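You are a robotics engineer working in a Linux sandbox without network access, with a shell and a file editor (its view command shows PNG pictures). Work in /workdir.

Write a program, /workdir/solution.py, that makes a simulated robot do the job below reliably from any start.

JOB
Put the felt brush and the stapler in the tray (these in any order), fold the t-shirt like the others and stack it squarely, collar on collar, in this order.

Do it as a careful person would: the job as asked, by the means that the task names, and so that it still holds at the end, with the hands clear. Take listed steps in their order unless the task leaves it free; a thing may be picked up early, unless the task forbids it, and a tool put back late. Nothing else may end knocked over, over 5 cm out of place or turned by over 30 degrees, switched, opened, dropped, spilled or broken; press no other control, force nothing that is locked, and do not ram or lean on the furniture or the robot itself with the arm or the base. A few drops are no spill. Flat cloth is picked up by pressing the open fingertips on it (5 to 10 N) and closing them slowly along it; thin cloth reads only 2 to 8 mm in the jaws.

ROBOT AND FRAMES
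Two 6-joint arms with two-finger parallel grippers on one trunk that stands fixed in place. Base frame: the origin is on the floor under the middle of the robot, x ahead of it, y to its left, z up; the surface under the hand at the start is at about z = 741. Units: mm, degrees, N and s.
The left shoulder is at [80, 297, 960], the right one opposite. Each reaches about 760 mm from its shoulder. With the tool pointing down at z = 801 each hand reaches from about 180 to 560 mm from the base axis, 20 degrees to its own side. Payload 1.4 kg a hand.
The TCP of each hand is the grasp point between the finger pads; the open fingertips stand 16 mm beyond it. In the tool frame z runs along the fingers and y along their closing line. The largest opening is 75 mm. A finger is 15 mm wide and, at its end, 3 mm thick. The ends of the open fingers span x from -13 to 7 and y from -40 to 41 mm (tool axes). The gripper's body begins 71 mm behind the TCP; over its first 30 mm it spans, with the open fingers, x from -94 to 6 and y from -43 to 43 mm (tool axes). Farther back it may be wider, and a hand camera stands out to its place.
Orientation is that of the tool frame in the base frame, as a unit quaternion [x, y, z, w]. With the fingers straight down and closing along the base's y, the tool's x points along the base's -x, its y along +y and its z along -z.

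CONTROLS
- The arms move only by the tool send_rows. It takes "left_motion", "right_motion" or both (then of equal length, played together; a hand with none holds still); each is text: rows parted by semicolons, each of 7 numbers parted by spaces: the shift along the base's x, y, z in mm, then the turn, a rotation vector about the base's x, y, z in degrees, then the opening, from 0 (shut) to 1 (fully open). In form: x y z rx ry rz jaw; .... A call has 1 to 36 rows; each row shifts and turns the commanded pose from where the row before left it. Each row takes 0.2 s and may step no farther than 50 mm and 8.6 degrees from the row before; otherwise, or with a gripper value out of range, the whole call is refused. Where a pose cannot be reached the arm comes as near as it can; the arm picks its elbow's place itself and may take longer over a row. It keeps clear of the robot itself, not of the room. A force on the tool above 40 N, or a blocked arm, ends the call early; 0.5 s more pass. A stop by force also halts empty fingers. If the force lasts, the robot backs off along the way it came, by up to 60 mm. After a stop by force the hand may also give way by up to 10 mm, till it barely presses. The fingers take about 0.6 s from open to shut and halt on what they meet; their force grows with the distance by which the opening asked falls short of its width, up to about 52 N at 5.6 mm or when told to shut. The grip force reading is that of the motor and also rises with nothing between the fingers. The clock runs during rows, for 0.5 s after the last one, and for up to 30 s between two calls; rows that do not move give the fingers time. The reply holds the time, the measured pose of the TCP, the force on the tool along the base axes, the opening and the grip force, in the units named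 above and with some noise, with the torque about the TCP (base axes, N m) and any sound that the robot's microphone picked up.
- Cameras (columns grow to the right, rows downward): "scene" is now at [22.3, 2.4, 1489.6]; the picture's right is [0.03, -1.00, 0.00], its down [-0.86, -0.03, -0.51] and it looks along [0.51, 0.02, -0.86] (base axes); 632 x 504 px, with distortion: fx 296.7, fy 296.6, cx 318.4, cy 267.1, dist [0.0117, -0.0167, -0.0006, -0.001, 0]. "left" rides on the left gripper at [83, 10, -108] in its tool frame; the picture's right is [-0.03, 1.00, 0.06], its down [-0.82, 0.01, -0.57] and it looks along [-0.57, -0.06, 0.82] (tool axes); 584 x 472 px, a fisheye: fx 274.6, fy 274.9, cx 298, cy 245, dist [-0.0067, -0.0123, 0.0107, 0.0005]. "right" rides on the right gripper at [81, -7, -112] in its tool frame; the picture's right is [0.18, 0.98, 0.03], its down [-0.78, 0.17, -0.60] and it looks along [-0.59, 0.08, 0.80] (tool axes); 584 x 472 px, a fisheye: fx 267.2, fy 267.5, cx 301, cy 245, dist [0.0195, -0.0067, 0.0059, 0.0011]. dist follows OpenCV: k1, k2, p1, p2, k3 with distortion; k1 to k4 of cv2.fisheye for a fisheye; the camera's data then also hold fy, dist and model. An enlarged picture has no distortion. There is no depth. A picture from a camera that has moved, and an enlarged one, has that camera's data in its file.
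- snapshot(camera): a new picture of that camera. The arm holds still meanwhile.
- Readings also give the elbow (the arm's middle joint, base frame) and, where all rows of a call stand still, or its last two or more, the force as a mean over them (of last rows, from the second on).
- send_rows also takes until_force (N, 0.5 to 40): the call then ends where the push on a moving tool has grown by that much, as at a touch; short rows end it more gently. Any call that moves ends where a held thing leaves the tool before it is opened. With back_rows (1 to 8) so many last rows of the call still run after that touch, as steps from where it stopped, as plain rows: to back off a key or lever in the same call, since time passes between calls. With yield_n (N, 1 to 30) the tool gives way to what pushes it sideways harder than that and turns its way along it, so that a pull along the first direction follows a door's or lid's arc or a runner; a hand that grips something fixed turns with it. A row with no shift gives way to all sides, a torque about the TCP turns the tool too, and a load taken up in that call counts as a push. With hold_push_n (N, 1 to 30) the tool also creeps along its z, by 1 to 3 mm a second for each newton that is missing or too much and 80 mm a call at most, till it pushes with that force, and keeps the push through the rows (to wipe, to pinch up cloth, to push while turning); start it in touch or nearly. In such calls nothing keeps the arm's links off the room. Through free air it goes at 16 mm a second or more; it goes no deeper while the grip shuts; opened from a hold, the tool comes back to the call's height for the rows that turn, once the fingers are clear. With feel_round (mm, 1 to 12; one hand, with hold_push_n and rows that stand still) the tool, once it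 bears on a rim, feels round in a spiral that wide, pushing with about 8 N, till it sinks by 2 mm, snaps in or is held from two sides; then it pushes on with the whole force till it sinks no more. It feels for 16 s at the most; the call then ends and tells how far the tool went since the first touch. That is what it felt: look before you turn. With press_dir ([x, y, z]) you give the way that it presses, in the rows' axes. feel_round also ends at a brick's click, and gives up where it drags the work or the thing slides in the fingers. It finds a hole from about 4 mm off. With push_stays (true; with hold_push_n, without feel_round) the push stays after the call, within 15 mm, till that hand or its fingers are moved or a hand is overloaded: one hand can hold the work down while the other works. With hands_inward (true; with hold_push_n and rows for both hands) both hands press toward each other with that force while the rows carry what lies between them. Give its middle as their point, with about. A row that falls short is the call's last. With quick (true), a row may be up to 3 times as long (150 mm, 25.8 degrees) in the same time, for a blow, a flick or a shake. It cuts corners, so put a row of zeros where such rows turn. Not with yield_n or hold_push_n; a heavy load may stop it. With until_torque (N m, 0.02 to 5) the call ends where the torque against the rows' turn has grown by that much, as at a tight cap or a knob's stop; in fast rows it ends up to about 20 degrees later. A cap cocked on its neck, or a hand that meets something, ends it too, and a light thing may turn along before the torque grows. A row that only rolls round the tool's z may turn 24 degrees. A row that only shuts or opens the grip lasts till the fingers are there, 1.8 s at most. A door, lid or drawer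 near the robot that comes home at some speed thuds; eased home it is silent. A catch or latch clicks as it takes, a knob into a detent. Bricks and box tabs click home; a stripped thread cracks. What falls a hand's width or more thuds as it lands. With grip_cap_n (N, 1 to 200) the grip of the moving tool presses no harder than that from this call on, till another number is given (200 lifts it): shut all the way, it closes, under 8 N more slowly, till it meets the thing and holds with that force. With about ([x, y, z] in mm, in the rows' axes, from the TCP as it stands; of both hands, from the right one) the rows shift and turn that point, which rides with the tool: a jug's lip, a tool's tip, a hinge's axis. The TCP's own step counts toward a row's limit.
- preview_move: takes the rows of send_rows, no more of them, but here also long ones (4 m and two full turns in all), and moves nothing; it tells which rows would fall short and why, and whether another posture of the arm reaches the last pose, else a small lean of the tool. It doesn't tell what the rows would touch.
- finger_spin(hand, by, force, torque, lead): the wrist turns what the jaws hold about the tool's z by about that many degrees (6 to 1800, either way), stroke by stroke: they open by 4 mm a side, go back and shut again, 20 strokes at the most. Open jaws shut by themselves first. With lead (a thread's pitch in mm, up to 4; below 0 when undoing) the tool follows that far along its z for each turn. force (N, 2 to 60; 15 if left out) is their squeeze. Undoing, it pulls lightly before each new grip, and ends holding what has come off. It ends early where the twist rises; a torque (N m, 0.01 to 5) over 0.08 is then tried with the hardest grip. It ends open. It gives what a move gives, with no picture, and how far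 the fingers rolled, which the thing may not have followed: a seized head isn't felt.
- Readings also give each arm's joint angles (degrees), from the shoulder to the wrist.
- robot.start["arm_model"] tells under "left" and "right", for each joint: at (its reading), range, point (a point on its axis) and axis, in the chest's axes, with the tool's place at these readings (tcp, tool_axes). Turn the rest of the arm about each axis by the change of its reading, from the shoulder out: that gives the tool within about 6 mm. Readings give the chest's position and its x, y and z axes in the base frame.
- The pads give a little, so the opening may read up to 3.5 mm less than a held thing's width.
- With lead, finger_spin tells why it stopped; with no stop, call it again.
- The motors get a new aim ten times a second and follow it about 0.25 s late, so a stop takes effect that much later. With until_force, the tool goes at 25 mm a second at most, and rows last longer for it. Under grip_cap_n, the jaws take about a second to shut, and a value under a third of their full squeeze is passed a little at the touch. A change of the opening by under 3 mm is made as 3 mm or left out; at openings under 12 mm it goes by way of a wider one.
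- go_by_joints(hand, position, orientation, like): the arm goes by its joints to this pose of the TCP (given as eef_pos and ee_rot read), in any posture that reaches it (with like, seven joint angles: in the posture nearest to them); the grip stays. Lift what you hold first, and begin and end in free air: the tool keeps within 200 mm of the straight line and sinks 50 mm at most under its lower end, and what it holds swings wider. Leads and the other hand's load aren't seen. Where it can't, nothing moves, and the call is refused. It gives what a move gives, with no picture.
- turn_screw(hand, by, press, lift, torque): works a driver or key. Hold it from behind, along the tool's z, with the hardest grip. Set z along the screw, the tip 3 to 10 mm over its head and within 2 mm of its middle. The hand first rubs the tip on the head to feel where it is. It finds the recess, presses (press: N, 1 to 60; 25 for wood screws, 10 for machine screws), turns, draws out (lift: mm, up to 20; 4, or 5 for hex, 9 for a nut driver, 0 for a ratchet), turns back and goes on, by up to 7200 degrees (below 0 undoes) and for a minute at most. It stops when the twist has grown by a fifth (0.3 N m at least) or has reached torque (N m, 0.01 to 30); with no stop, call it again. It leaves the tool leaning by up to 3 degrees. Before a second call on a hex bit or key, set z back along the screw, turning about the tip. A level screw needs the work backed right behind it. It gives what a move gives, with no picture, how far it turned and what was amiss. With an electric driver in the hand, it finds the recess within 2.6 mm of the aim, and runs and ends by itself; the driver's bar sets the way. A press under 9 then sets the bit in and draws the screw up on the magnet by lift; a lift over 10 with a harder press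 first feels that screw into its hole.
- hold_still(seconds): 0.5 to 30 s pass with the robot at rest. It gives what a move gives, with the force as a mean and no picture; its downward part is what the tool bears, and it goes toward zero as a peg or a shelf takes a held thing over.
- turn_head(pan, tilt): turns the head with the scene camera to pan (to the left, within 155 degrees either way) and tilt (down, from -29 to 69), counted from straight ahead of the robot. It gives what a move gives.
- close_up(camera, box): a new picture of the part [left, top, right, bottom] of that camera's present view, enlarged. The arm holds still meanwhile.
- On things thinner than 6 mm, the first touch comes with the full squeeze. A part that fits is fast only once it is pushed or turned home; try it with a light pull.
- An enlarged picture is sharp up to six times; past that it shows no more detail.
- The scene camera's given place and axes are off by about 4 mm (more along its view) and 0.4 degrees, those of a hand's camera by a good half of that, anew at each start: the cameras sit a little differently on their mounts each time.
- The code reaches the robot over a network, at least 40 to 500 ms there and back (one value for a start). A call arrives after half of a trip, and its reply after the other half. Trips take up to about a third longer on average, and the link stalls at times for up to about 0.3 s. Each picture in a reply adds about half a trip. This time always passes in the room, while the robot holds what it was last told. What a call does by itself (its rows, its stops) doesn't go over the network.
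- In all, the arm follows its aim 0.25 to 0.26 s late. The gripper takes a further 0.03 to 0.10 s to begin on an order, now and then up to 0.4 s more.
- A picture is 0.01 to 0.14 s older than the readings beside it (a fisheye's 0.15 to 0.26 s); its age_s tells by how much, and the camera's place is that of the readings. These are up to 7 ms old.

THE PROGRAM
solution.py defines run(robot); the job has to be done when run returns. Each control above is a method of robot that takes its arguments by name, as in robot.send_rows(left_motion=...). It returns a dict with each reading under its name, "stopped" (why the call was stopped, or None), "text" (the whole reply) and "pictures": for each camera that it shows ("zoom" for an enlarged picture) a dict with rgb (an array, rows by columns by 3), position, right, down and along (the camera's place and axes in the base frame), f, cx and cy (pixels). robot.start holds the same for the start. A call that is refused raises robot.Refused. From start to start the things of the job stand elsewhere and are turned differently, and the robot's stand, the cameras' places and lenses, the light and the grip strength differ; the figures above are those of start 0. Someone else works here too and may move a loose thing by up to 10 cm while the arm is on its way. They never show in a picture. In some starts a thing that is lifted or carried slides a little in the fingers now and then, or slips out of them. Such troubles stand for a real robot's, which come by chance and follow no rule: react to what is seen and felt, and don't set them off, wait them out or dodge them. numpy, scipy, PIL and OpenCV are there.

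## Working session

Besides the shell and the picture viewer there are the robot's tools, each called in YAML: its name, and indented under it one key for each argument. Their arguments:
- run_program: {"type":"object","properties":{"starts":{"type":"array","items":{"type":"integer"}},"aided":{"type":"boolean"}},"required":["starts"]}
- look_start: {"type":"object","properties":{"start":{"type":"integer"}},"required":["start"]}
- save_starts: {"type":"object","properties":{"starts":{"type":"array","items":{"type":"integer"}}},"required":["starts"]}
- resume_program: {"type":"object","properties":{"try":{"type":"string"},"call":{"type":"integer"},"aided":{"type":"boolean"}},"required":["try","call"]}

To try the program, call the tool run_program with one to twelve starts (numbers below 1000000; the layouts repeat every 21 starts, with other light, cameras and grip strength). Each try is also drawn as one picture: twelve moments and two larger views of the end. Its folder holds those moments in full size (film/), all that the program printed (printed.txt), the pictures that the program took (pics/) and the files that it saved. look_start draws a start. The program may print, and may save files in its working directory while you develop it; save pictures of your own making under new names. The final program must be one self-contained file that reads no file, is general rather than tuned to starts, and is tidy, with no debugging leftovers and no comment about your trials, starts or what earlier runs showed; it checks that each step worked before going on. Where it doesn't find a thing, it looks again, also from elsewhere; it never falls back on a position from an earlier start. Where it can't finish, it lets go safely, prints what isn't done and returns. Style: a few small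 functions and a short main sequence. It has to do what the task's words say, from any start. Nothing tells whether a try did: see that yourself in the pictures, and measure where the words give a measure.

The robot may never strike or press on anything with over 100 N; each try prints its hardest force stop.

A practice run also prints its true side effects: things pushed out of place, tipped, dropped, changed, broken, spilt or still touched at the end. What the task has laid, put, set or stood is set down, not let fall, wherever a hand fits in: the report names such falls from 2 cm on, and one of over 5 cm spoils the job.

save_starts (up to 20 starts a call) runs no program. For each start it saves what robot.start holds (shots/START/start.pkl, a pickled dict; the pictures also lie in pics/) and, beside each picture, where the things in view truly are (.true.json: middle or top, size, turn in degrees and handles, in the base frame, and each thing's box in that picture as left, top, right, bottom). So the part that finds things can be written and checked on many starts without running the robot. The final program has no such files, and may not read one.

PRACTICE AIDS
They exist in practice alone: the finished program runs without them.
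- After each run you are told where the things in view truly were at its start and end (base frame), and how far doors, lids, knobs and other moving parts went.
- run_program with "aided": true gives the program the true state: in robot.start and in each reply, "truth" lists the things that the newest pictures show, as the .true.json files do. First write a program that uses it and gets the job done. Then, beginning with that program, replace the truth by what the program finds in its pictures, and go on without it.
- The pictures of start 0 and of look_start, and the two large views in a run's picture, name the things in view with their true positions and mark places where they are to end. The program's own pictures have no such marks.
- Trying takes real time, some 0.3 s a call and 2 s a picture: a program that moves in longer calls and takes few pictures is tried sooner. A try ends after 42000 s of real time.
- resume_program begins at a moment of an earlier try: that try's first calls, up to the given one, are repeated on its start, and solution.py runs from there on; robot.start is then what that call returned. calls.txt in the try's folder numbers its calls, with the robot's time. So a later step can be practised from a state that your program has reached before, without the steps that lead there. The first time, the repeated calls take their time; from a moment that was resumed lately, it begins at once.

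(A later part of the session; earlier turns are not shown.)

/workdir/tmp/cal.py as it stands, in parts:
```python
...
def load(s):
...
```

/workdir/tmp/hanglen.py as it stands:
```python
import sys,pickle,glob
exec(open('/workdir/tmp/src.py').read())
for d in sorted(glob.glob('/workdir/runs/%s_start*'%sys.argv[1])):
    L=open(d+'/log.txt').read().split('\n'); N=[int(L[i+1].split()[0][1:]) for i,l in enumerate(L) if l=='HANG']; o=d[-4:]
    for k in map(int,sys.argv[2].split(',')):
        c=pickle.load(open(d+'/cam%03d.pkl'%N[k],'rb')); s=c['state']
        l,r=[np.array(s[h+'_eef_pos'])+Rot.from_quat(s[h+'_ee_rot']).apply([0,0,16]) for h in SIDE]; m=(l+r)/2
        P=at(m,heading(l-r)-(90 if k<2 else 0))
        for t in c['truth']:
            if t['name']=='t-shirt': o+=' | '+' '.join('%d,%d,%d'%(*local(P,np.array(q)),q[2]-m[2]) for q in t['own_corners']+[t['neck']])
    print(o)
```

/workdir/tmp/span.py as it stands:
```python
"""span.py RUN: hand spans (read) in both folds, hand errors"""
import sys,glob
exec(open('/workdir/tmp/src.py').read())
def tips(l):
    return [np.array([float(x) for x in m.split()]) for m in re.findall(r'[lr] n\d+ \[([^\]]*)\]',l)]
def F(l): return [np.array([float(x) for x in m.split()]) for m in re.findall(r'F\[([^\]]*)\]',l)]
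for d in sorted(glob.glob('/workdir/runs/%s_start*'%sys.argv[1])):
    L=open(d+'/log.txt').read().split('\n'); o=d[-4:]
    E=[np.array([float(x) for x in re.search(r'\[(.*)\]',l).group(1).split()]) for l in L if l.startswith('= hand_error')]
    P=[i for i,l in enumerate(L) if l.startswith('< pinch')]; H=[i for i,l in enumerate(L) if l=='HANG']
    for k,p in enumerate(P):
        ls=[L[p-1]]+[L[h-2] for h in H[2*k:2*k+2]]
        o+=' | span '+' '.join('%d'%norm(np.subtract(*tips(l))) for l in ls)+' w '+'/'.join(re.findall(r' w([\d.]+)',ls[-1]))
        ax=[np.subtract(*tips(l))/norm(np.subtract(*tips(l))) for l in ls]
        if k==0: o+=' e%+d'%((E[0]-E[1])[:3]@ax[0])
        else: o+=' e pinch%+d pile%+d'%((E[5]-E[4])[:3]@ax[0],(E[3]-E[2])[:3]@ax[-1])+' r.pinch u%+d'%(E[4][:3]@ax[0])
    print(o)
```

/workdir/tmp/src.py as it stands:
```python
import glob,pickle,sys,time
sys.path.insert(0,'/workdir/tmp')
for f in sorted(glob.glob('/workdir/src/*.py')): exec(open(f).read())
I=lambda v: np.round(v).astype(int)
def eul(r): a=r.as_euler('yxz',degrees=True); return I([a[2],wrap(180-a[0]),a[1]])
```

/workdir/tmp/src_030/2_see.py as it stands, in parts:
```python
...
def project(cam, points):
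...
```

run_program:
  starts: [218,300,329,346,355,198,243,227,191,235,217,299]
  aided: true

```text
start 218: the program ran to its end; ended at 380 s after 167 calls; force stops 1, the hardest at 40 N; side effects: none; picture: runs/030_start218/film.png
truly, at the start (base frame, mm): felt brush middle [531.0, -222.0, 750.0], turned 85.0 degrees; tray top [312.0, -240.0, 737.0], turned 85.0 degrees; stapler middle [680.0, 580.0, 748.0], turned -128.0 degrees; t-shirt middle [465.0, 131.0, 735.0], its own corners (two of the hem, then the upper outer ends) [[222.0, 334.0, 734.0], [193.0, -29.0, 735.0], [574.0, -146.0, 734.0], [568.0, 283.0, 761.0]], the middle of its top edge [686.0, 119.0, 734.0], 100% lying open; folded t-shirt middle [355.0, 572.0, 763.0], turned -95.0 degrees; folded t-shirt middle [364.0, 572.0, 742.0], turned -98.0 degrees; tray middle [312.0, -240.0, 746.0], turned -95.0 degrees
truly, at the end (base frame, mm): felt brush middle [325.0, -268.0, 755.0], turned -1.0 degrees; tray top [312.0, -240.0, 737.0], turned 85.0 degrees; stapler middle [320.0, -217.0, 753.0], turned 178.0 degrees; t-shirt middle [348.0, 563.0, 786.0], its own corners (two of the hem, then the upper outer ends) [[443.0, 585.0, 775.0], [464.0, 499.0, 775.0], [394.0, 580.0, 774.0], [389.0, 554.0, 785.0]], the middle of its top edge [474.0, 574.0, 777.0], 31% lying open; folded t-shirt middle [351.0, 561.0, 763.0], turned -88.0 degrees; folded t-shirt middle [364.0, 565.0, 742.0], turned -88.0 degrees; stapler arm middle [318.0, -217.0, 779.0], turned to -0.0 degrees (shut 0.0, open 9.0); tray middle [312.0, -240.0, 746.0], turned -95.0 degrees
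truly, parts that move: stapler arm turns from 0 (shut) to 9 (open) degrees: -0 at the start, -0 to -0 on the way, -0 at the end

start 300: the program ran to its end; ended at 358 s after 155 calls; force stops 1, the hardest at 40 N; side effects: none; picture: runs/030_start300/film.png
truly, at the start (base frame, mm): felt brush middle [582.0, -325.0, 762.0], turned -147.0 degrees; tray top [299.0, -313.0, 748.0], turned 87.0 degrees; stapler middle [679.0, 411.0, 759.0], turned 176.0 degrees; t-shirt middle [435.0, 77.0, 747.0], its own corners (two of the hem, then the upper outer ends) [[178.0, 264.0, 745.0], [179.0, -100.0, 746.0], [567.0, -188.0, 745.0], [539.0, 217.0, 765.0]], the middle of its top edge [660.0, 87.0, 745.0], 97% lying open; folded t-shirt middle [405.0, 501.0, 775.0], turned -93.0 degrees; folded t-shirt middle [414.0, 501.0, 754.0], turned -96.0 degrees; tray middle [299.0, -313.0, 757.0], turned -93.0 degrees
truly, at the end (base frame, mm): felt brush middle [305.0, -339.0, 766.0], turned -178.0 degrees; tray top [299.0, -313.0, 748.0], turned 87.0 degrees; stapler middle [304.0, -285.0, 764.0], turned -178.0 degrees; t-shirt middle [404.0, 492.0, 799.0], its own corners (two of the hem, then the upper outer ends) [[513.0, 533.0, 787.0], [514.0, 450.0, 787.0], [417.0, 520.0, 786.0], [421.0, 461.0, 792.0]], the middle of its top edge [514.0, 482.0, 794.0], 28% lying open; folded t-shirt middle [421.0, 494.0, 775.0], turned -94.0 degrees; folded t-shirt middle [428.0, 489.0, 754.0], turned -94.0 degrees; tray middle [299.0, -313.0, 757.0], turned -93.0 degrees; stapler arm middle [303.0, -285.0, 788.0], turned to -0.0 degrees (shut 0.0, open 9.0)
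truly, parts that move: stapler arm turns from 0 (shut) to 9 (open) degrees: -0 at the start, -0 to -0 on the way, -0 at the end

start 329: the program ran to its end; ended at 382 s after 193 calls; force stops 1, the hardest at 40 N; side effects: none; picture: runs/030_start329/film.png
truly, at the start (base frame, mm): felt brush middle [513.0, -377.0, 754.0], turned -51.0 degrees; tray top [288.0, -357.0, 742.0], turned 76.0 degrees; stapler middle [782.0, 330.0, 754.0], turned -162.0 degrees; t-shirt middle [487.0, 31.0, 739.0], its own corners (two of the hem, then the upper outer ends) [[249.0, 241.0, 739.0], [208.0, -121.0, 740.0], [582.0, -256.0, 740.0], [644.0, 290.0, 740.0]], the middle of its top edge [709.0, 6.0, 739.0], 100% lying open; tray middle [288.0, -357.0, 751.0], turned -104.0 degrees
truly, at the end (base frame, mm): felt brush middle [288.0, -385.0, 759.0], turned -14.0 degrees; tray top [288.0, -357.0, 742.0], turned 76.0 degrees; stapler middle [305.0, -331.0, 759.0], turned 165.0 degrees; t-shirt middle [464.0, 439.0, 794.0], its own corners (two of the hem, then the upper outer ends) [[556.0, 445.0, 780.0], [560.0, 392.0, 780.0], [484.0, 465.0, 779.0], [484.0, 416.0, 789.0]], the middle of its top edge [583.0, 428.0, 781.0], 26% lying open; stapler arm middle [303.0, -330.0, 785.0], turned to -0.0 degrees (shut 0.0, open 9.0); tray middle [288.0, -357.0, 751.0], turned -104.0 degrees; folded t-shirt middle [475.0, 440.0, 768.0], turned -90.0 degrees; folded t-shirt middle [483.0, 440.0, 747.0], turned -92.0 degrees
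truly, parts that move: stapler arm turns from 0 (shut) to 9 (open) degrees: -0 at the start, -0 to -0 on the way, -0 at the end

start 346: the program ran to its end; ended at 302 s after 150 calls; force stops 0; side effects: none; picture: runs/030_start346/film.png
truly, at the start (base frame, mm): felt brush middle [543.0, -346.0, 757.0], turned 172.0 degrees; tray top [339.0, -413.0, 745.0], turned 88.0 degrees; stapler middle [739.0, 298.0, 756.0], turned -154.0 degrees; t-shirt middle [489.0, -9.0, 742.0], its own corners (two of the hem, then the upper outer ends) [[236.0, 182.0, 741.0], [223.0, -182.0, 743.0], [606.0, -288.0, 742.0], [625.0, 261.0, 742.0]], the middle of its top edge [713.0, -17.0, 741.0], 100% lying open; tray middle [339.0, -413.0, 755.0], turned -92.0 degrees; folded t-shirt middle [414.0, 384.0, 771.0], turned -87.0 degrees; folded t-shirt middle [427.0, 391.0, 750.0], turned -90.0 degrees
truly, at the end (base frame, mm): felt brush middle [345.0, -444.0, 762.0], turned -177.0 degrees; tray top [339.0, -413.0, 745.0], turned 88.0 degrees; stapler middle [348.0, -391.0, 761.0], turned 180.0 degrees; t-shirt middle [410.0, 382.0, 795.0], its own corners (two of the hem, then the upper outer ends) [[517.0, 449.0, 783.0], [484.0, 389.0, 784.0], [435.0, 414.0, 782.0], [461.0, 366.0, 799.0]], the middle of its top edge [540.0, 384.0, 783.0], 30% lying open; stapler arm middle [346.0, -391.0, 787.0], turned to -0.0 degrees (shut 0.0, open 9.0); tray middle [339.0, -413.0, 755.0], turned -92.0 degrees; folded t-shirt middle [427.0, 382.0, 771.0], turned -83.0 degrees; folded t-shirt middle [437.0, 388.0, 750.0], turned -83.0 degrees
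truly, parts that move: stapler arm turns from 0 (shut) to 9 (open) degrees: -0 at the start, -0 to -0 on the way, -0 at the end

start 355: the program ran to its end; ended at 382 s after 175 calls; force stops 0; side effects: none; picture: runs/030_start355/film.png
truly, at the start (base frame, mm): felt brush middle [597.0, -273.0, 757.0], turned 92.0 degrees; tray top [294.0, -349.0, 745.0], turned 103.0 degrees; stapler middle [512.0, 428.0, 756.0], turned -79.0 degrees; t-shirt middle [436.0, 59.0, 744.0], its own corners (two of the hem, then the upper outer ends) [[367.0, 157.0, 759.0], [172.0, -119.0, 745.0], [560.0, -211.0, 742.0], [554.0, 338.0, 743.0]], the middle of its top edge [654.0, 64.0, 742.0], 95% lying open; folded t-shirt middle [321.0, 465.0, 771.0], turned -90.0 degrees; folded t-shirt middle [330.0, 467.0, 750.0], turned -93.0 degrees; stapler arm middle [512.0, 427.0, 781.0], turned to -0.0 degrees (shut 0.0, open 9.0); tray middle [294.0, -349.0, 754.0], turned -77.0 degrees
truly, at the end (base frame, mm): felt brush middle [312.0, -379.0, 762.0], turned 16.0 degrees; tray top [294.0, -349.0, 745.0], turned 103.0 degrees; stapler middle [288.0, -329.0, 761.0], turned -164.0 degrees; t-shirt middle [317.0, 470.0, 796.0], its own corners (two of the hem, then the upper outer ends) [[419.0, 483.0, 783.0], [410.0, 450.0, 783.0], [325.0, 480.0, 783.0], [347.0, 431.0, 793.0]], the middle of its top edge [439.0, 462.0, 786.0], 28% lying open; folded t-shirt middle [335.0, 460.0, 771.0], turned -90.0 degrees; folded t-shirt middle [339.0, 453.0, 750.0], turned -91.0 degrees; stapler arm middle [287.0, -330.0, 786.0], turned to -0.0 degrees (shut 0.0, open 9.0); tray middle [294.0, -349.0, 754.0], turned -77.0 degrees
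truly, parts that move: stapler arm turns from 0 (shut) to 9 (open) degrees: -0 at the start, -0 to -0 on the way, -0 at the end

start 198: the program ran to its end; ended at 358 s after 158 calls; force stops 0; side effects: none; picture: runs/030_start198/film.png
truly, at the start (base frame, mm): felt brush middle [551.0, -324.0, 749.0], turned 50.0 degrees; tray top [355.0, -290.0, 738.0], turned 86.0 degrees; stapler middle [675.0, 454.0, 749.0], turned 138.0 degrees; t-shirt middle [469.0, 120.0, 736.0], its own corners (two of the hem, then the upper outer ends) [[210.0, 284.0, 735.0], [220.0, -76.0, 736.0], [500.0, 38.0, 752.0], [592.0, 387.0, 734.0]], the middle of its top edge [696.0, 117.0, 735.0], 95% lying open; folded t-shirt middle [398.0, 513.0, 764.0], turned -70.0 degrees; folded t-shirt middle [406.0, 526.0, 744.0], turned -73.0 degrees; tray middle [355.0, -290.0, 748.0], turned -94.0 degrees
truly, at the end (base frame, mm): felt brush middle [366.0, -321.0, 755.0], turned -4.0 degrees; tray top [355.0, -290.0, 738.0], turned 86.0 degrees; stapler middle [357.0, -261.0, 755.0], turned 177.0 degrees; t-shirt middle [398.0, 508.0, 789.0], its own corners (two of the hem, then the upper outer ends) [[486.0, 576.0, 776.0], [516.0, 496.0, 776.0], [411.0, 530.0, 776.0], [453.0, 501.0, 780.0]], the middle of its top edge [516.0, 543.0, 776.0], 29% lying open; folded t-shirt middle [403.0, 511.0, 764.0], turned -71.0 degrees; folded t-shirt middle [411.0, 513.0, 744.0], turned -72.0 degrees; tray middle [355.0, -290.0, 748.0], turned -94.0 degrees; stapler arm middle [355.0, -261.0, 780.0], turned to -0.0 degrees (shut 0.0, open 9.0)
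truly, parts that move: stapler arm turns from 0 (shut) to 9 (open) degrees: -0 at the start, -0 to -0 on the way, -0 at the end

start 243: the program ran to its end; ended at 390 s after 167 calls; force stops 0; side effects: none; picture: runs/030_start243/film.png
truly, at the start (base frame, mm): felt brush middle [549.0, -239.0, 761.0], turned 39.0 degrees; tray top [307.0, -300.0, 750.0], turned 107.0 degrees; stapler middle [668.0, 548.0, 761.0], turned -70.0 degrees; t-shirt middle [443.0, 119.0, 747.0], its own corners (two of the hem, then the upper outer ends) [[175.0, 290.0, 746.0], [273.0, 50.0, 761.0], [578.0, -152.0, 747.0], [558.0, 396.0, 747.0]], the middle of its top edge [665.0, 126.0, 746.0], 100% lying open; tray middle [307.0, -300.0, 760.0], turned -73.0 degrees; folded t-shirt middle [370.0, 547.0, 776.0], turned -93.0 degrees; folded t-shirt middle [379.0, 545.0, 755.0], turned -96.0 degrees
truly, at the end (base frame, mm): felt brush middle [345.0, -314.0, 766.0], turned 17.0 degrees; tray top [307.0, -300.0, 750.0], turned 107.0 degrees; stapler middle [296.0, -271.0, 766.0], turned -161.0 degrees; t-shirt middle [380.0, 539.0, 799.0], its own corners (two of the hem, then the upper outer ends) [[442.0, 541.0, 793.0], [411.0, 503.0, 791.0], [462.0, 561.0, 788.0], [422.0, 507.0, 804.0]], the middle of its top edge [505.0, 544.0, 784.0], 29% lying open; folded t-shirt middle [380.0, 548.0, 776.0], turned -89.0 degrees; folded t-shirt middle [387.0, 548.0, 755.0], turned -90.0 degrees; stapler arm middle [295.0, -271.0, 792.0], turned to -0.0 degrees (shut 0.0, open 9.0); tray middle [307.0, -300.0, 760.0], turned -73.0 degrees
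truly, parts that move: stapler arm turns from 0 (shut) to 9 (open) degrees: -0 at the start, -0 to -0 on the way, -0 at the end

start 227: the program ran to its end; ended at 378 s after 177 calls; force stops 0; side effects: none; picture: runs/030_start227/film.png
truly, at the start (base frame, mm): felt brush middle [496.0, -263.0, 751.0], turned -75.0 degrees; tray top [321.0, -313.0, 740.0], turned 102.0 degrees; stapler middle [639.0, 417.0, 750.0], turned 172.0 degrees; t-shirt middle [427.0, 102.0, 738.0], its own corners (two of the hem, then the upper outer ends) [[294.0, 167.0, 750.0], [178.0, -96.0, 737.0], [571.0, -161.0, 738.0], [531.0, 386.0, 737.0]], the middle of its top edge [648.0, 120.0, 736.0], 100% lying open; folded t-shirt middle [257.0, 479.0, 766.0], turned -92.0 degrees; folded t-shirt middle [267.0, 477.0, 745.0], turned -94.0 degrees; tray middle [321.0, -313.0, 749.0], turned -78.0 degrees; stapler arm middle [638.0, 417.0, 775.0], turned to -0.0 degrees (shut 0.0, open 9.0)
truly, at the end (base frame, mm): felt brush middle [334.0, -338.0, 756.0], turned -163.0 degrees; tray top [321.0, -313.0, 740.0], turned 102.0 degrees; stapler middle [319.0, -288.0, 755.0], turned -165.0 degrees; t-shirt middle [285.0, 484.0, 787.0], its own corners (two of the hem, then the upper outer ends) [[367.0, 505.0, 778.0], [385.0, 429.0, 778.0], [327.0, 505.0, 777.0], [315.0, 466.0, 783.0]], the middle of its top edge [413.0, 481.0, 778.0], 31% lying open; folded t-shirt middle [297.0, 476.0, 766.0], turned -92.0 degrees; folded t-shirt middle [305.0, 472.0, 745.0], turned -90.0 degrees; stapler arm middle [318.0, -288.0, 780.0], turned to -0.0 degrees (shut 0.0, open 9.0); tray middle [321.0, -313.0, 749.0], turned -78.0 degrees
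truly, parts that move: stapler arm turns from 0 (shut) to 9 (open) degrees: -0 at the start, -0 to -0 on the way, -0 at the end

start 191: the program ran to its end; ended at 322 s after 154 calls; force stops 0; side effects: none; picture: runs/030_start191/film.png
truly, at the start (base frame, mm): felt brush middle [531.0, -294.0, 765.0], turned 9.0 degrees; tray top [347.0, -273.0, 753.0], turned 87.0 degrees; stapler middle [674.0, 476.0, 764.0], turned 3.0 degrees; t-shirt middle [471.0, 135.0, 751.0], its own corners (two of the hem, then the upper outer ends) [[213.0, 314.0, 750.0], [214.0, -48.0, 750.0], [516.0, -34.0, 767.0], [600.0, 406.0, 750.0]], the middle of its top edge [694.0, 130.0, 750.0], 99% lying open; folded t-shirt middle [333.0, 468.0, 779.0], turned -82.0 degrees; folded t-shirt middle [344.0, 479.0, 759.0], turned -84.0 degrees; tray middle [347.0, -273.0, 763.0], turned -93.0 degrees
truly, at the end (base frame, mm): felt brush middle [354.0, -297.0, 771.0], turned 3.0 degrees; tray top [347.0, -273.0, 753.0], turned 87.0 degrees; stapler middle [350.0, -244.0, 769.0], turned -1.0 degrees; t-shirt middle [342.0, 454.0, 806.0], its own corners (two of the hem, then the upper outer ends) [[440.0, 470.0, 791.0], [445.0, 429.0, 791.0], [366.0, 466.0, 791.0], [379.0, 428.0, 808.0]], the middle of its top edge [461.0, 446.0, 802.0], 27% lying open; folded t-shirt middle [349.0, 454.0, 779.0], turned -85.0 degrees; folded t-shirt middle [359.0, 457.0, 759.0], turned -86.0 degrees; tray middle [347.0, -273.0, 763.0], turned -93.0 degrees; stapler arm middle [351.0, -244.0, 795.0], turned to -0.0 degrees (shut 0.0, open 9.0)
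truly, parts that move: stapler arm turns from 0 (shut) to 9 (open) degrees: -0 at the start, -0 to -0 on the way, -0 at the end

start 235: the program ran to its end; ended at 354 s after 157 calls; force stops 0; side effects: none; picture: runs/030_start235/film.png
truly, at the start (base frame, mm): felt brush middle [629.0, -444.0, 754.0], turned -163.0 degrees; tray top [278.0, -442.0, 742.0], turned 97.0 degrees; stapler middle [701.0, 285.0, 753.0], turned -154.0 degrees; t-shirt middle [455.0, -59.0, 741.0], its own corners (two of the hem, then the upper outer ends) [[226.0, 151.0, 739.0], [185.0, -212.0, 740.0], [564.0, -340.0, 742.0], [625.0, 191.0, 741.0]], the middle of its top edge [538.0, -72.0, 743.0], 88% lying open; tray middle [278.0, -442.0, 751.0], turned -83.0 degrees; folded t-shirt middle [416.0, 357.0, 768.0], turned -82.0 degrees; folded t-shirt middle [428.0, 369.0, 747.0], turned -84.0 degrees
truly, at the end (base frame, mm): felt brush middle [297.0, -462.0, 758.0], turned -175.0 degrees; tray top [278.0, -442.0, 742.0], turned 97.0 degrees; stapler middle [292.0, -411.0, 758.0], turned -173.0 degrees; t-shirt middle [409.0, 358.0, 791.0], its own corners (two of the hem, then the upper outer ends) [[514.0, 400.0, 780.0], [518.0, 339.0, 780.0], [421.0, 382.0, 779.0], [444.0, 331.0, 788.0]], the middle of its top edge [535.0, 372.0, 783.0], 29% lying open; stapler arm middle [291.0, -411.0, 783.0], turned to -0.0 degrees (shut 0.0, open 9.0); tray middle [278.0, -442.0, 751.0], turned -83.0 degrees; folded t-shirt middle [423.0, 360.0, 768.0], turned -80.0 degrees; folded t-shirt middle [434.0, 365.0, 747.0], turned -80.0 degrees
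truly, parts that move: stapler arm turns from 0 (shut) to 9 (open) degrees: -0 at the start, -0 to -0 on the way, -0 at the end

start 217: the program ran to its end; ended at 336 s after 159 calls; force stops 0; side effects: none; picture: runs/030_start217/film.png
truly, at the start (base frame, mm): felt brush middle [557.0, -233.0, 762.0], turned -146.0 degrees; tray top [318.0, -298.0, 751.0], turned 96.0 degrees; stapler middle [529.0, 526.0, 763.0], turned -107.0 degrees; t-shirt middle [445.0, 108.0, 750.0], its own corners (two of the hem, then the upper outer ends) [[176.0, 267.0, 748.0], [202.0, -98.0, 748.0], [622.0, -94.0, 747.0], [558.0, 382.0, 748.0]], the middle of its top edge [652.0, 122.0, 771.0], 96% lying open; folded t-shirt middle [327.0, 517.0, 777.0], turned -78.0 degrees; folded t-shirt middle [338.0, 530.0, 756.0], turned -80.0 degrees; tray middle [318.0, -298.0, 761.0], turned -84.0 degrees; stapler arm middle [529.0, 525.0, 790.0], turned to -0.0 degrees (shut 0.0, open 9.0)
truly, at the end (base frame, mm): felt brush middle [331.0, -331.0, 767.0], turned -168.0 degrees; tray top [318.0, -298.0, 751.0], turned 96.0 degrees; stapler middle [322.0, -273.0, 768.0], turned -170.0 degrees; t-shirt middle [324.0, 516.0, 799.0], its own corners (two of the hem, then the upper outer ends) [[405.0, 533.0, 789.0], [445.0, 514.0, 789.0], [330.0, 546.0, 789.0], [365.0, 493.0, 799.0]], the middle of its top edge [442.0, 559.0, 789.0], 28% lying open; folded t-shirt middle [343.0, 517.0, 777.0], turned -70.0 degrees; folded t-shirt middle [348.0, 517.0, 756.0], turned -69.0 degrees; stapler arm middle [321.0, -273.0, 795.0], turned to -0.0 degrees (shut 0.0, open 9.0); tray middle [318.0, -298.0, 761.0], turned -84.0 degrees
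truly, parts that move: stapler arm turns from 0 (shut) to 9 (open) degrees: -0 at the start, -0 to -0 on the way, -0 at the end

start 299: the program ran to its end; ended at 351 s after 153 calls; force stops 0; side effects: none; picture: runs/030_start299/film.png
truly, at the start (base frame, mm): felt brush middle [533.0, -296.0, 756.0], turned -78.0 degrees; tray top [371.0, -302.0, 745.0], turned 96.0 degrees; stapler middle [663.0, 438.0, 756.0], turned -123.0 degrees; t-shirt middle [480.0, 82.0, 742.0], its own corners (two of the hem, then the upper outer ends) [[220.0, 258.0, 741.0], [225.0, -106.0, 741.0], [553.0, -114.0, 757.0], [606.0, 353.0, 741.0]], the middle of its top edge [704.0, 79.0, 741.0], 100% lying open; folded t-shirt middle [369.0, 466.0, 770.0], turned -79.0 degrees; folded t-shirt middle [380.0, 479.0, 750.0], turned -82.0 degrees; tray middle [371.0, -302.0, 754.0], turned -84.0 degrees
truly, at the end (base frame, mm): felt brush middle [390.0, -318.0, 761.0], turned 8.0 degrees; tray top [371.0, -302.0, 745.0], turned 96.0 degrees; stapler middle [367.0, -275.0, 762.0], turned -173.0 degrees; t-shirt middle [382.0, 448.0, 794.0], its own corners (two of the hem, then the upper outer ends) [[496.0, 489.0, 782.0], [488.0, 436.0, 782.0], [410.0, 474.0, 782.0], [412.0, 426.0, 794.0]], the middle of its top edge [499.0, 469.0, 788.0], 28% lying open; folded t-shirt middle [385.0, 449.0, 770.0], turned -82.0 degrees; folded t-shirt middle [396.0, 455.0, 750.0], turned -82.0 degrees; stapler arm middle [365.0, -275.0, 788.0], turned to -0.0 degrees (shut 0.0, open 9.0); tray middle [371.0, -302.0, 754.0], turned -84.0 degrees
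truly, parts that move: stapler arm turns from 0 (shut) to 9 (open) degrees: -0 at the start, -0 to -0 on the way, -0 at the end
```

```bash
cd /workdir; python3 tmp/hf.py 030; cp tmp/a.png tmp/b.png; python3 tmp/pk.py 030 1
```

```text
t191 near -80 far 157 ang 58 top 31 hem [129 205] [ 134 -155] [  17 -213] [ 66 261]
t198 near -87 far 151 ang 62 top 22 hem [132 191] [ 126 -170] [  41 -262] [ 57 258]
t217 near -91 far 154 ang 55 top 32 hem [100 206] [ 145 -137] [  58 -170] [ 42 236]
t218 near -83 far 161 ang 62 top 26 hem [127 208] [ 116 -126] [  21 -191] [ 52 263]
t227 near -93 far 147 ang 60 top 27 hem [103 175] [ 126 -160] [  44 -175] [ 57 213]
t235 near -85 far 158 ang 58 top 24 hem [130 197] [ 145 -163] [  30 -199] [ 57 269]
t243 near -97 far 155 ang 55 top 26 hem [ 78 214] [ 139 -129] [  11 -201] [ 58 256]
t299 near -75 far 162 ang 60 top 25 hem [154 188] [ 161 -166] [  28 -238] [ 30 225]
t300 near -66 far 169 ang 59 top 27 hem [135 167] [ 162 -170] [  34 -187] [ 80 193]
t329 near -90 far 153 ang 58 top 27 hem [117 201] [ 138 -155] [  33 -186] [ 43 223]
t346 near -89 far 156 ang 61 top 27 hem [131 175] [ 118 -184] [  31 -217] [ 37 197]
t355 near -86 far 154 ang 58 top 26 hem [118 177] [ 127 -170] [  32 -196] [ 33 205]
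t191 neck [111 -18] mid [-7  1] top 49 corners [-109  106] [-106  -84] [  96 -100] [107  95]
t198 neck [117  -7] mid [-6 -1] top 54 corners [-110   98] [-112  -81] [ 105 -115] [102 111]
t217 neck [107   6] mid [-18   6] top 33 corners [-127  104] [-132  -80] [102 -89] [101 107]
t218 neck [123   9] mid [-3  2] top 42 corners [-118   97] [-110 -100] [ 107 -119] [106 107]
t227 neck [116   9] mid [-12   8] top 46 corners [-121  -97] [113 -95] [ 94 122] [-130   99]
t235 neck [112  -8] mid [-14   0] top 42 corners [-109  105] [-137  -91] [  90 -116] [102 102]
t243 neck [125  -6] mid [ 0 -9] top 36 corners [-125   86] [-103 -101] [126 -82] [104 105]
t299 neck [116   4] mid [-3 -1] top 55 corners [-115   95] [-100  -92] [ 101 -117] [113  98]
t300 neck [94 -5] mid [-17  -3] top 52 corners [-123  -92] [ 106 -108] [114  94] [-119   97]
t329 neck [108 -12] mid [-11  -1] top 55 corners [-103  109] [-109  -87] [  91 -116] [99 99]
t346 neck [112 -12] mid [-17   2] top 44 corners [-118   98] [-149  -80] [  98 -116] [101 110]
t355 neck [104   2] mid [-18  10] top 42 corners [-134  -77] [ 87 -98] [ 99 111] [-116  110]
```

View /workdir/tmp/a.png

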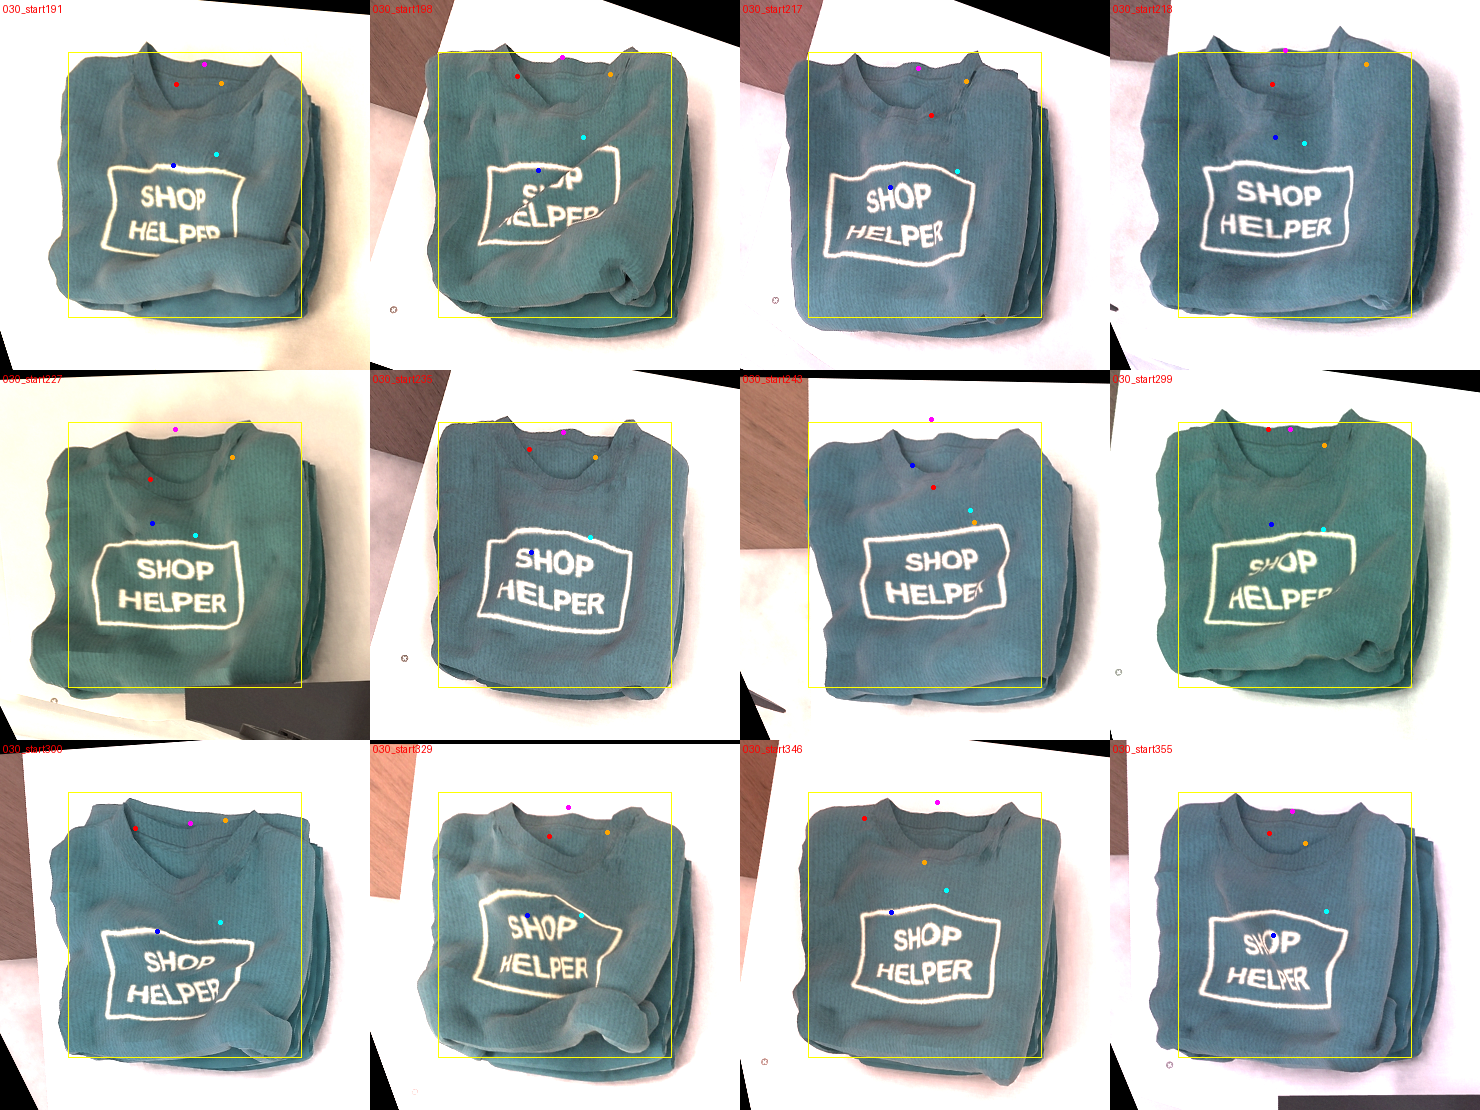

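View /workdir/tmp/b.png

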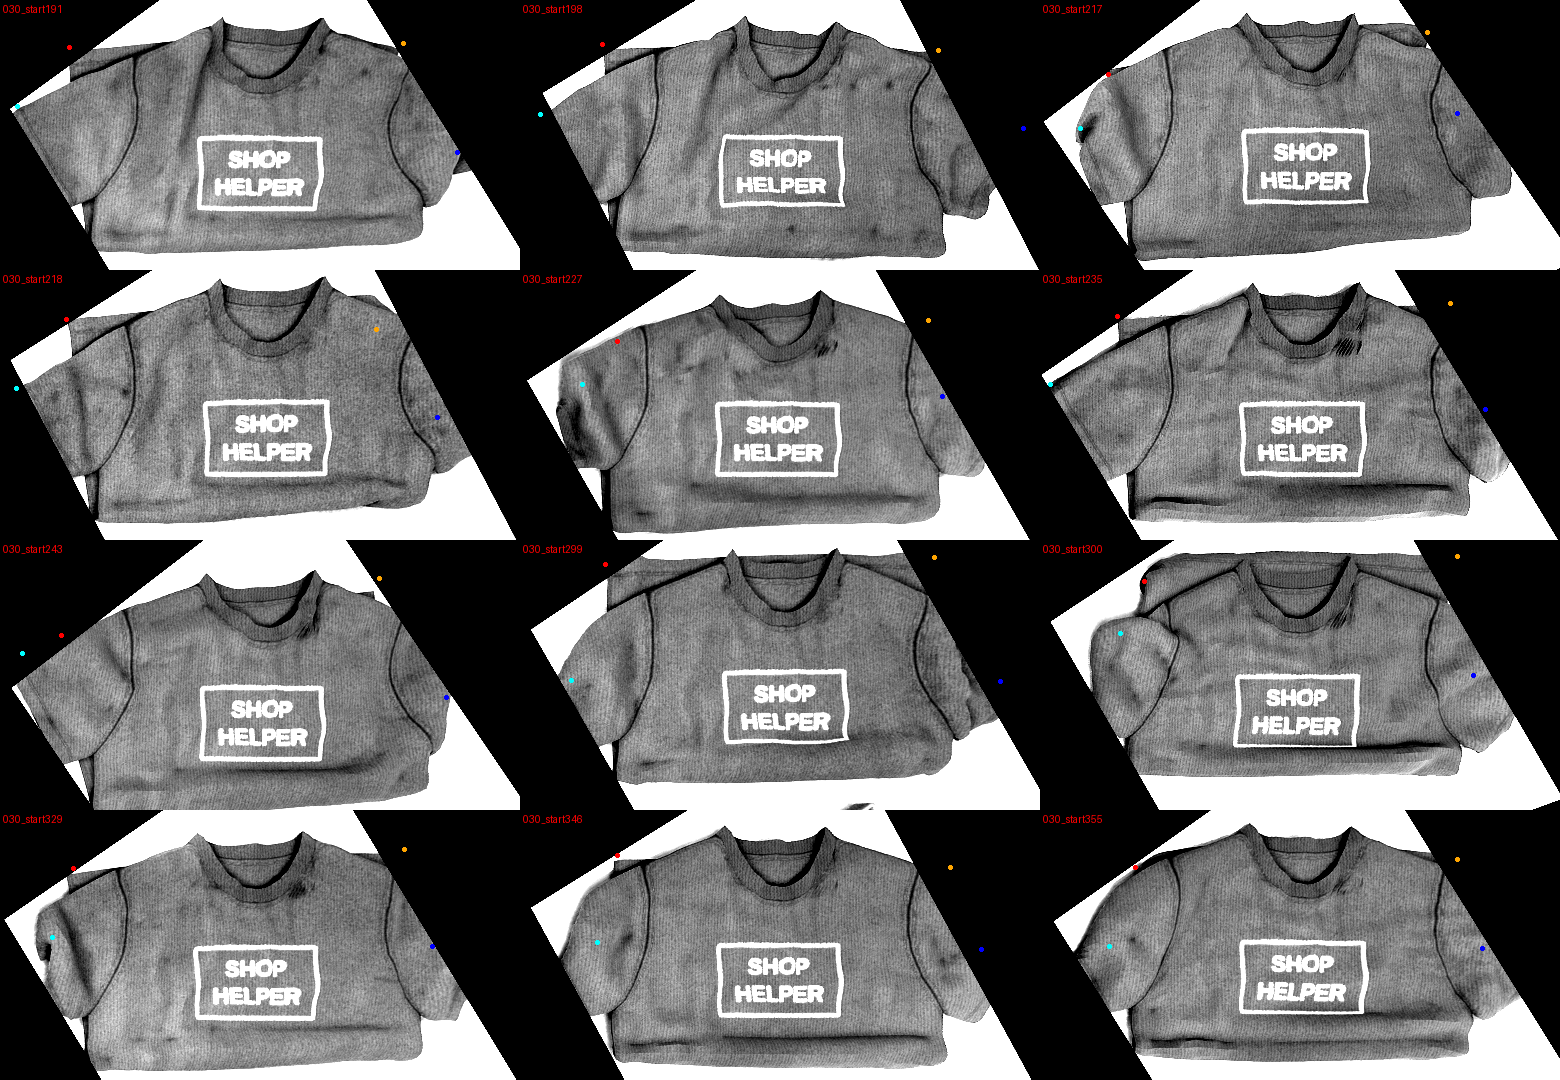

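```bash
cd /workdir; cat > tmp/big.py <<'E'
"""big.py RUN starts: hang, close-up after fold, close-up at the end (grey, stretched)"""
import sys,pickle,glob
exec(open('/workdir/tmp/src.py').read())
from PIL import Image, ImageDraw
S=310; cols=[]
def crop(c,p,r):
    x,y=project(c,p); R=r*c['f']/((p-c['position'])@c['along']); g=Image.fromarray(c['rgb'][...,1]).transform((S,S),Image.EXTENT,(x-R,y-R,x+R,y+R),Image.BICUBIC)
    g=np.float32(g); m=np.median(g[S//3:2*S//3,S//3:2*S//3]); return Image.fromarray(np.uint8(np.clip(135+(g/m-1)*300,0,255)))
for s in sys.argv[2:]:
    d='/workdir/runs/%s_start%s'%(sys.argv[1],s); L=open(d+'/log.txt').read().split('\n'); ld=lambda n:pickle.load(open(d+'/cam%03d.pkl'%n,'rb'))
    N=[int(L[i+1].split()[0][1:]) for i,l in enumerate(L) if l=='HANG']; c=ld(N[2]); m=(np.array(c['state']['left_eef_pos'])+c['state']['right_eef_pos'])/2
    col=[crop(c,m-[0,0,170],170)]; i=next(k for k,l in enumerate(L) if l.startswith('< fold_onto'))
    for w in (0,-1):
        c=ld(int([l for l in L[i:] if 'close' in l][w].split()[0][1:])); col.append(crop(c,np.array([t for t in c['truth'] if t['name']=='t-shirt'][0]['centre']),160))
    ImageDraw.Draw(col[1]).text((3,3),s,fill=0); cols.append(col)
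W=Image.new('L',(S*len(cols),S*3))
for k,col in enumerate(cols):
    for j,i in enumerate(col): W.paste(i,(S*k,S*j))
W.save('/workdir/tmp/a.png')
E
python3 tmp/big.py 030 191 198 299 329 235; python3 tmp/hanglen.py 030 2; python3 tmp/span.py 030
```

```text
t191 | 105,27,-72 121,22,-239 41,-54,-338 58,16,-131 130,5,-75
t198 | 109,35,-53 122,14,-246 49,-50,-337 72,15,-125 138,7,-72
t217 | 92,-1,-116 121,-4,-230 19,-37,-337 39,21,-155 133,-17,-76
t218 | 104,37,-76 123,33,-236 63,-31,-338 61,5,-134 131,24,-61
t227 | 101,6,-72 122,13,-231 47,-26,-332 45,33,-131 138,12,-64
t235 | 114,-9,-76 116,-4,-250 24,-42,-342 46,21,-146 132,-15,-80
t243 | 69,16,-94 93,51,-200 99,-33,-337 58,11,-138 129,8,-71
t299 | 124,6,-66 121,17,-253 43,-47,-337 40,22,-136 128,-7,-66
t300 | 107,25,-66 124,2,-257 15,-40,-342 32,5,-138 117,-11,-76
t329 | 104,7,-87 114,0,-247 26,-40,-340 35,33,-140 128,-8,-77
t346 | 121,16,-36 94,11,-275 40,-31,-340 66,15,-120 148,4,-75
t355 | 99,-6,-83 96,0,-261 12,-52,-340 30,0,-152 126,-11,-80
t191 | span 294 307 322 w 3.2/4.2 e-2 | span 157 138 138 w 5.0/4.8 e pinch+0 pile+17 r.pinch u+1
t198 | span 298 310 326 w 2.8/3.4 e-2 | span 151 134 130 w 7.4/5.0 e pinch+6 pile+23 r.pinch u-3
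t217 | span 292 308 311 w 3.0/3.5 e+5 | span 155 165 170 w 5.0/5.0 e pinch+1 pile-12 r.pinch u+10
t218 | span 282 289 310 w 3.7/2.2 e+8 | span 150 136 130 w 4.8/5.9 e pinch+1 pile+21 r.pinch u-2
t227 | span 298 306 312 w 3.4/2.7 e-5 | span 162 150 148 w 5.2/4.2 e pinch-6 pile+7 r.pinch u+6
t235 | span 296 311 316 w 2.9/3.2 e+0 | span 145 144 142 w 6.8/5.0 e pinch+8 pile+12 r.pinch u-1
t243 | span 274 294 322 w 3.1/3.1 e+21 | span 141 125 119 w 5.1/4.9 e pinch+12 pile+30 r.pinch u-6
t299 | span 293 301 311 w 3.4/2.6 e+0 | span 153 148 137 w 5.0/4.6 e pinch+1 pile+14 r.pinch u-1
t300 | span 295 310 314 w 3.2/3.4 e+0 | span 164 151 147 w 5.3/4.7 e pinch-7 pile+4 r.pinch u+9
t329 | span 293 305 309 w 3.4/3.3 e+3 | span 151 145 142 w 5.0/4.8 e pinch+2 pile+11 r.pinch u+3
t346 | span 305 311 316 w 2.8/3.1 e-13 | span 153 143 137 w 5.6/6.2 e pinch+0 pile+17 r.pinch u+3
t355 | span 291 308 316 w 3.4/3.2 e+4 | span 143 152 150 w 6.1/4.9 e pinch+7 pile+5 r.pinch u-2
```

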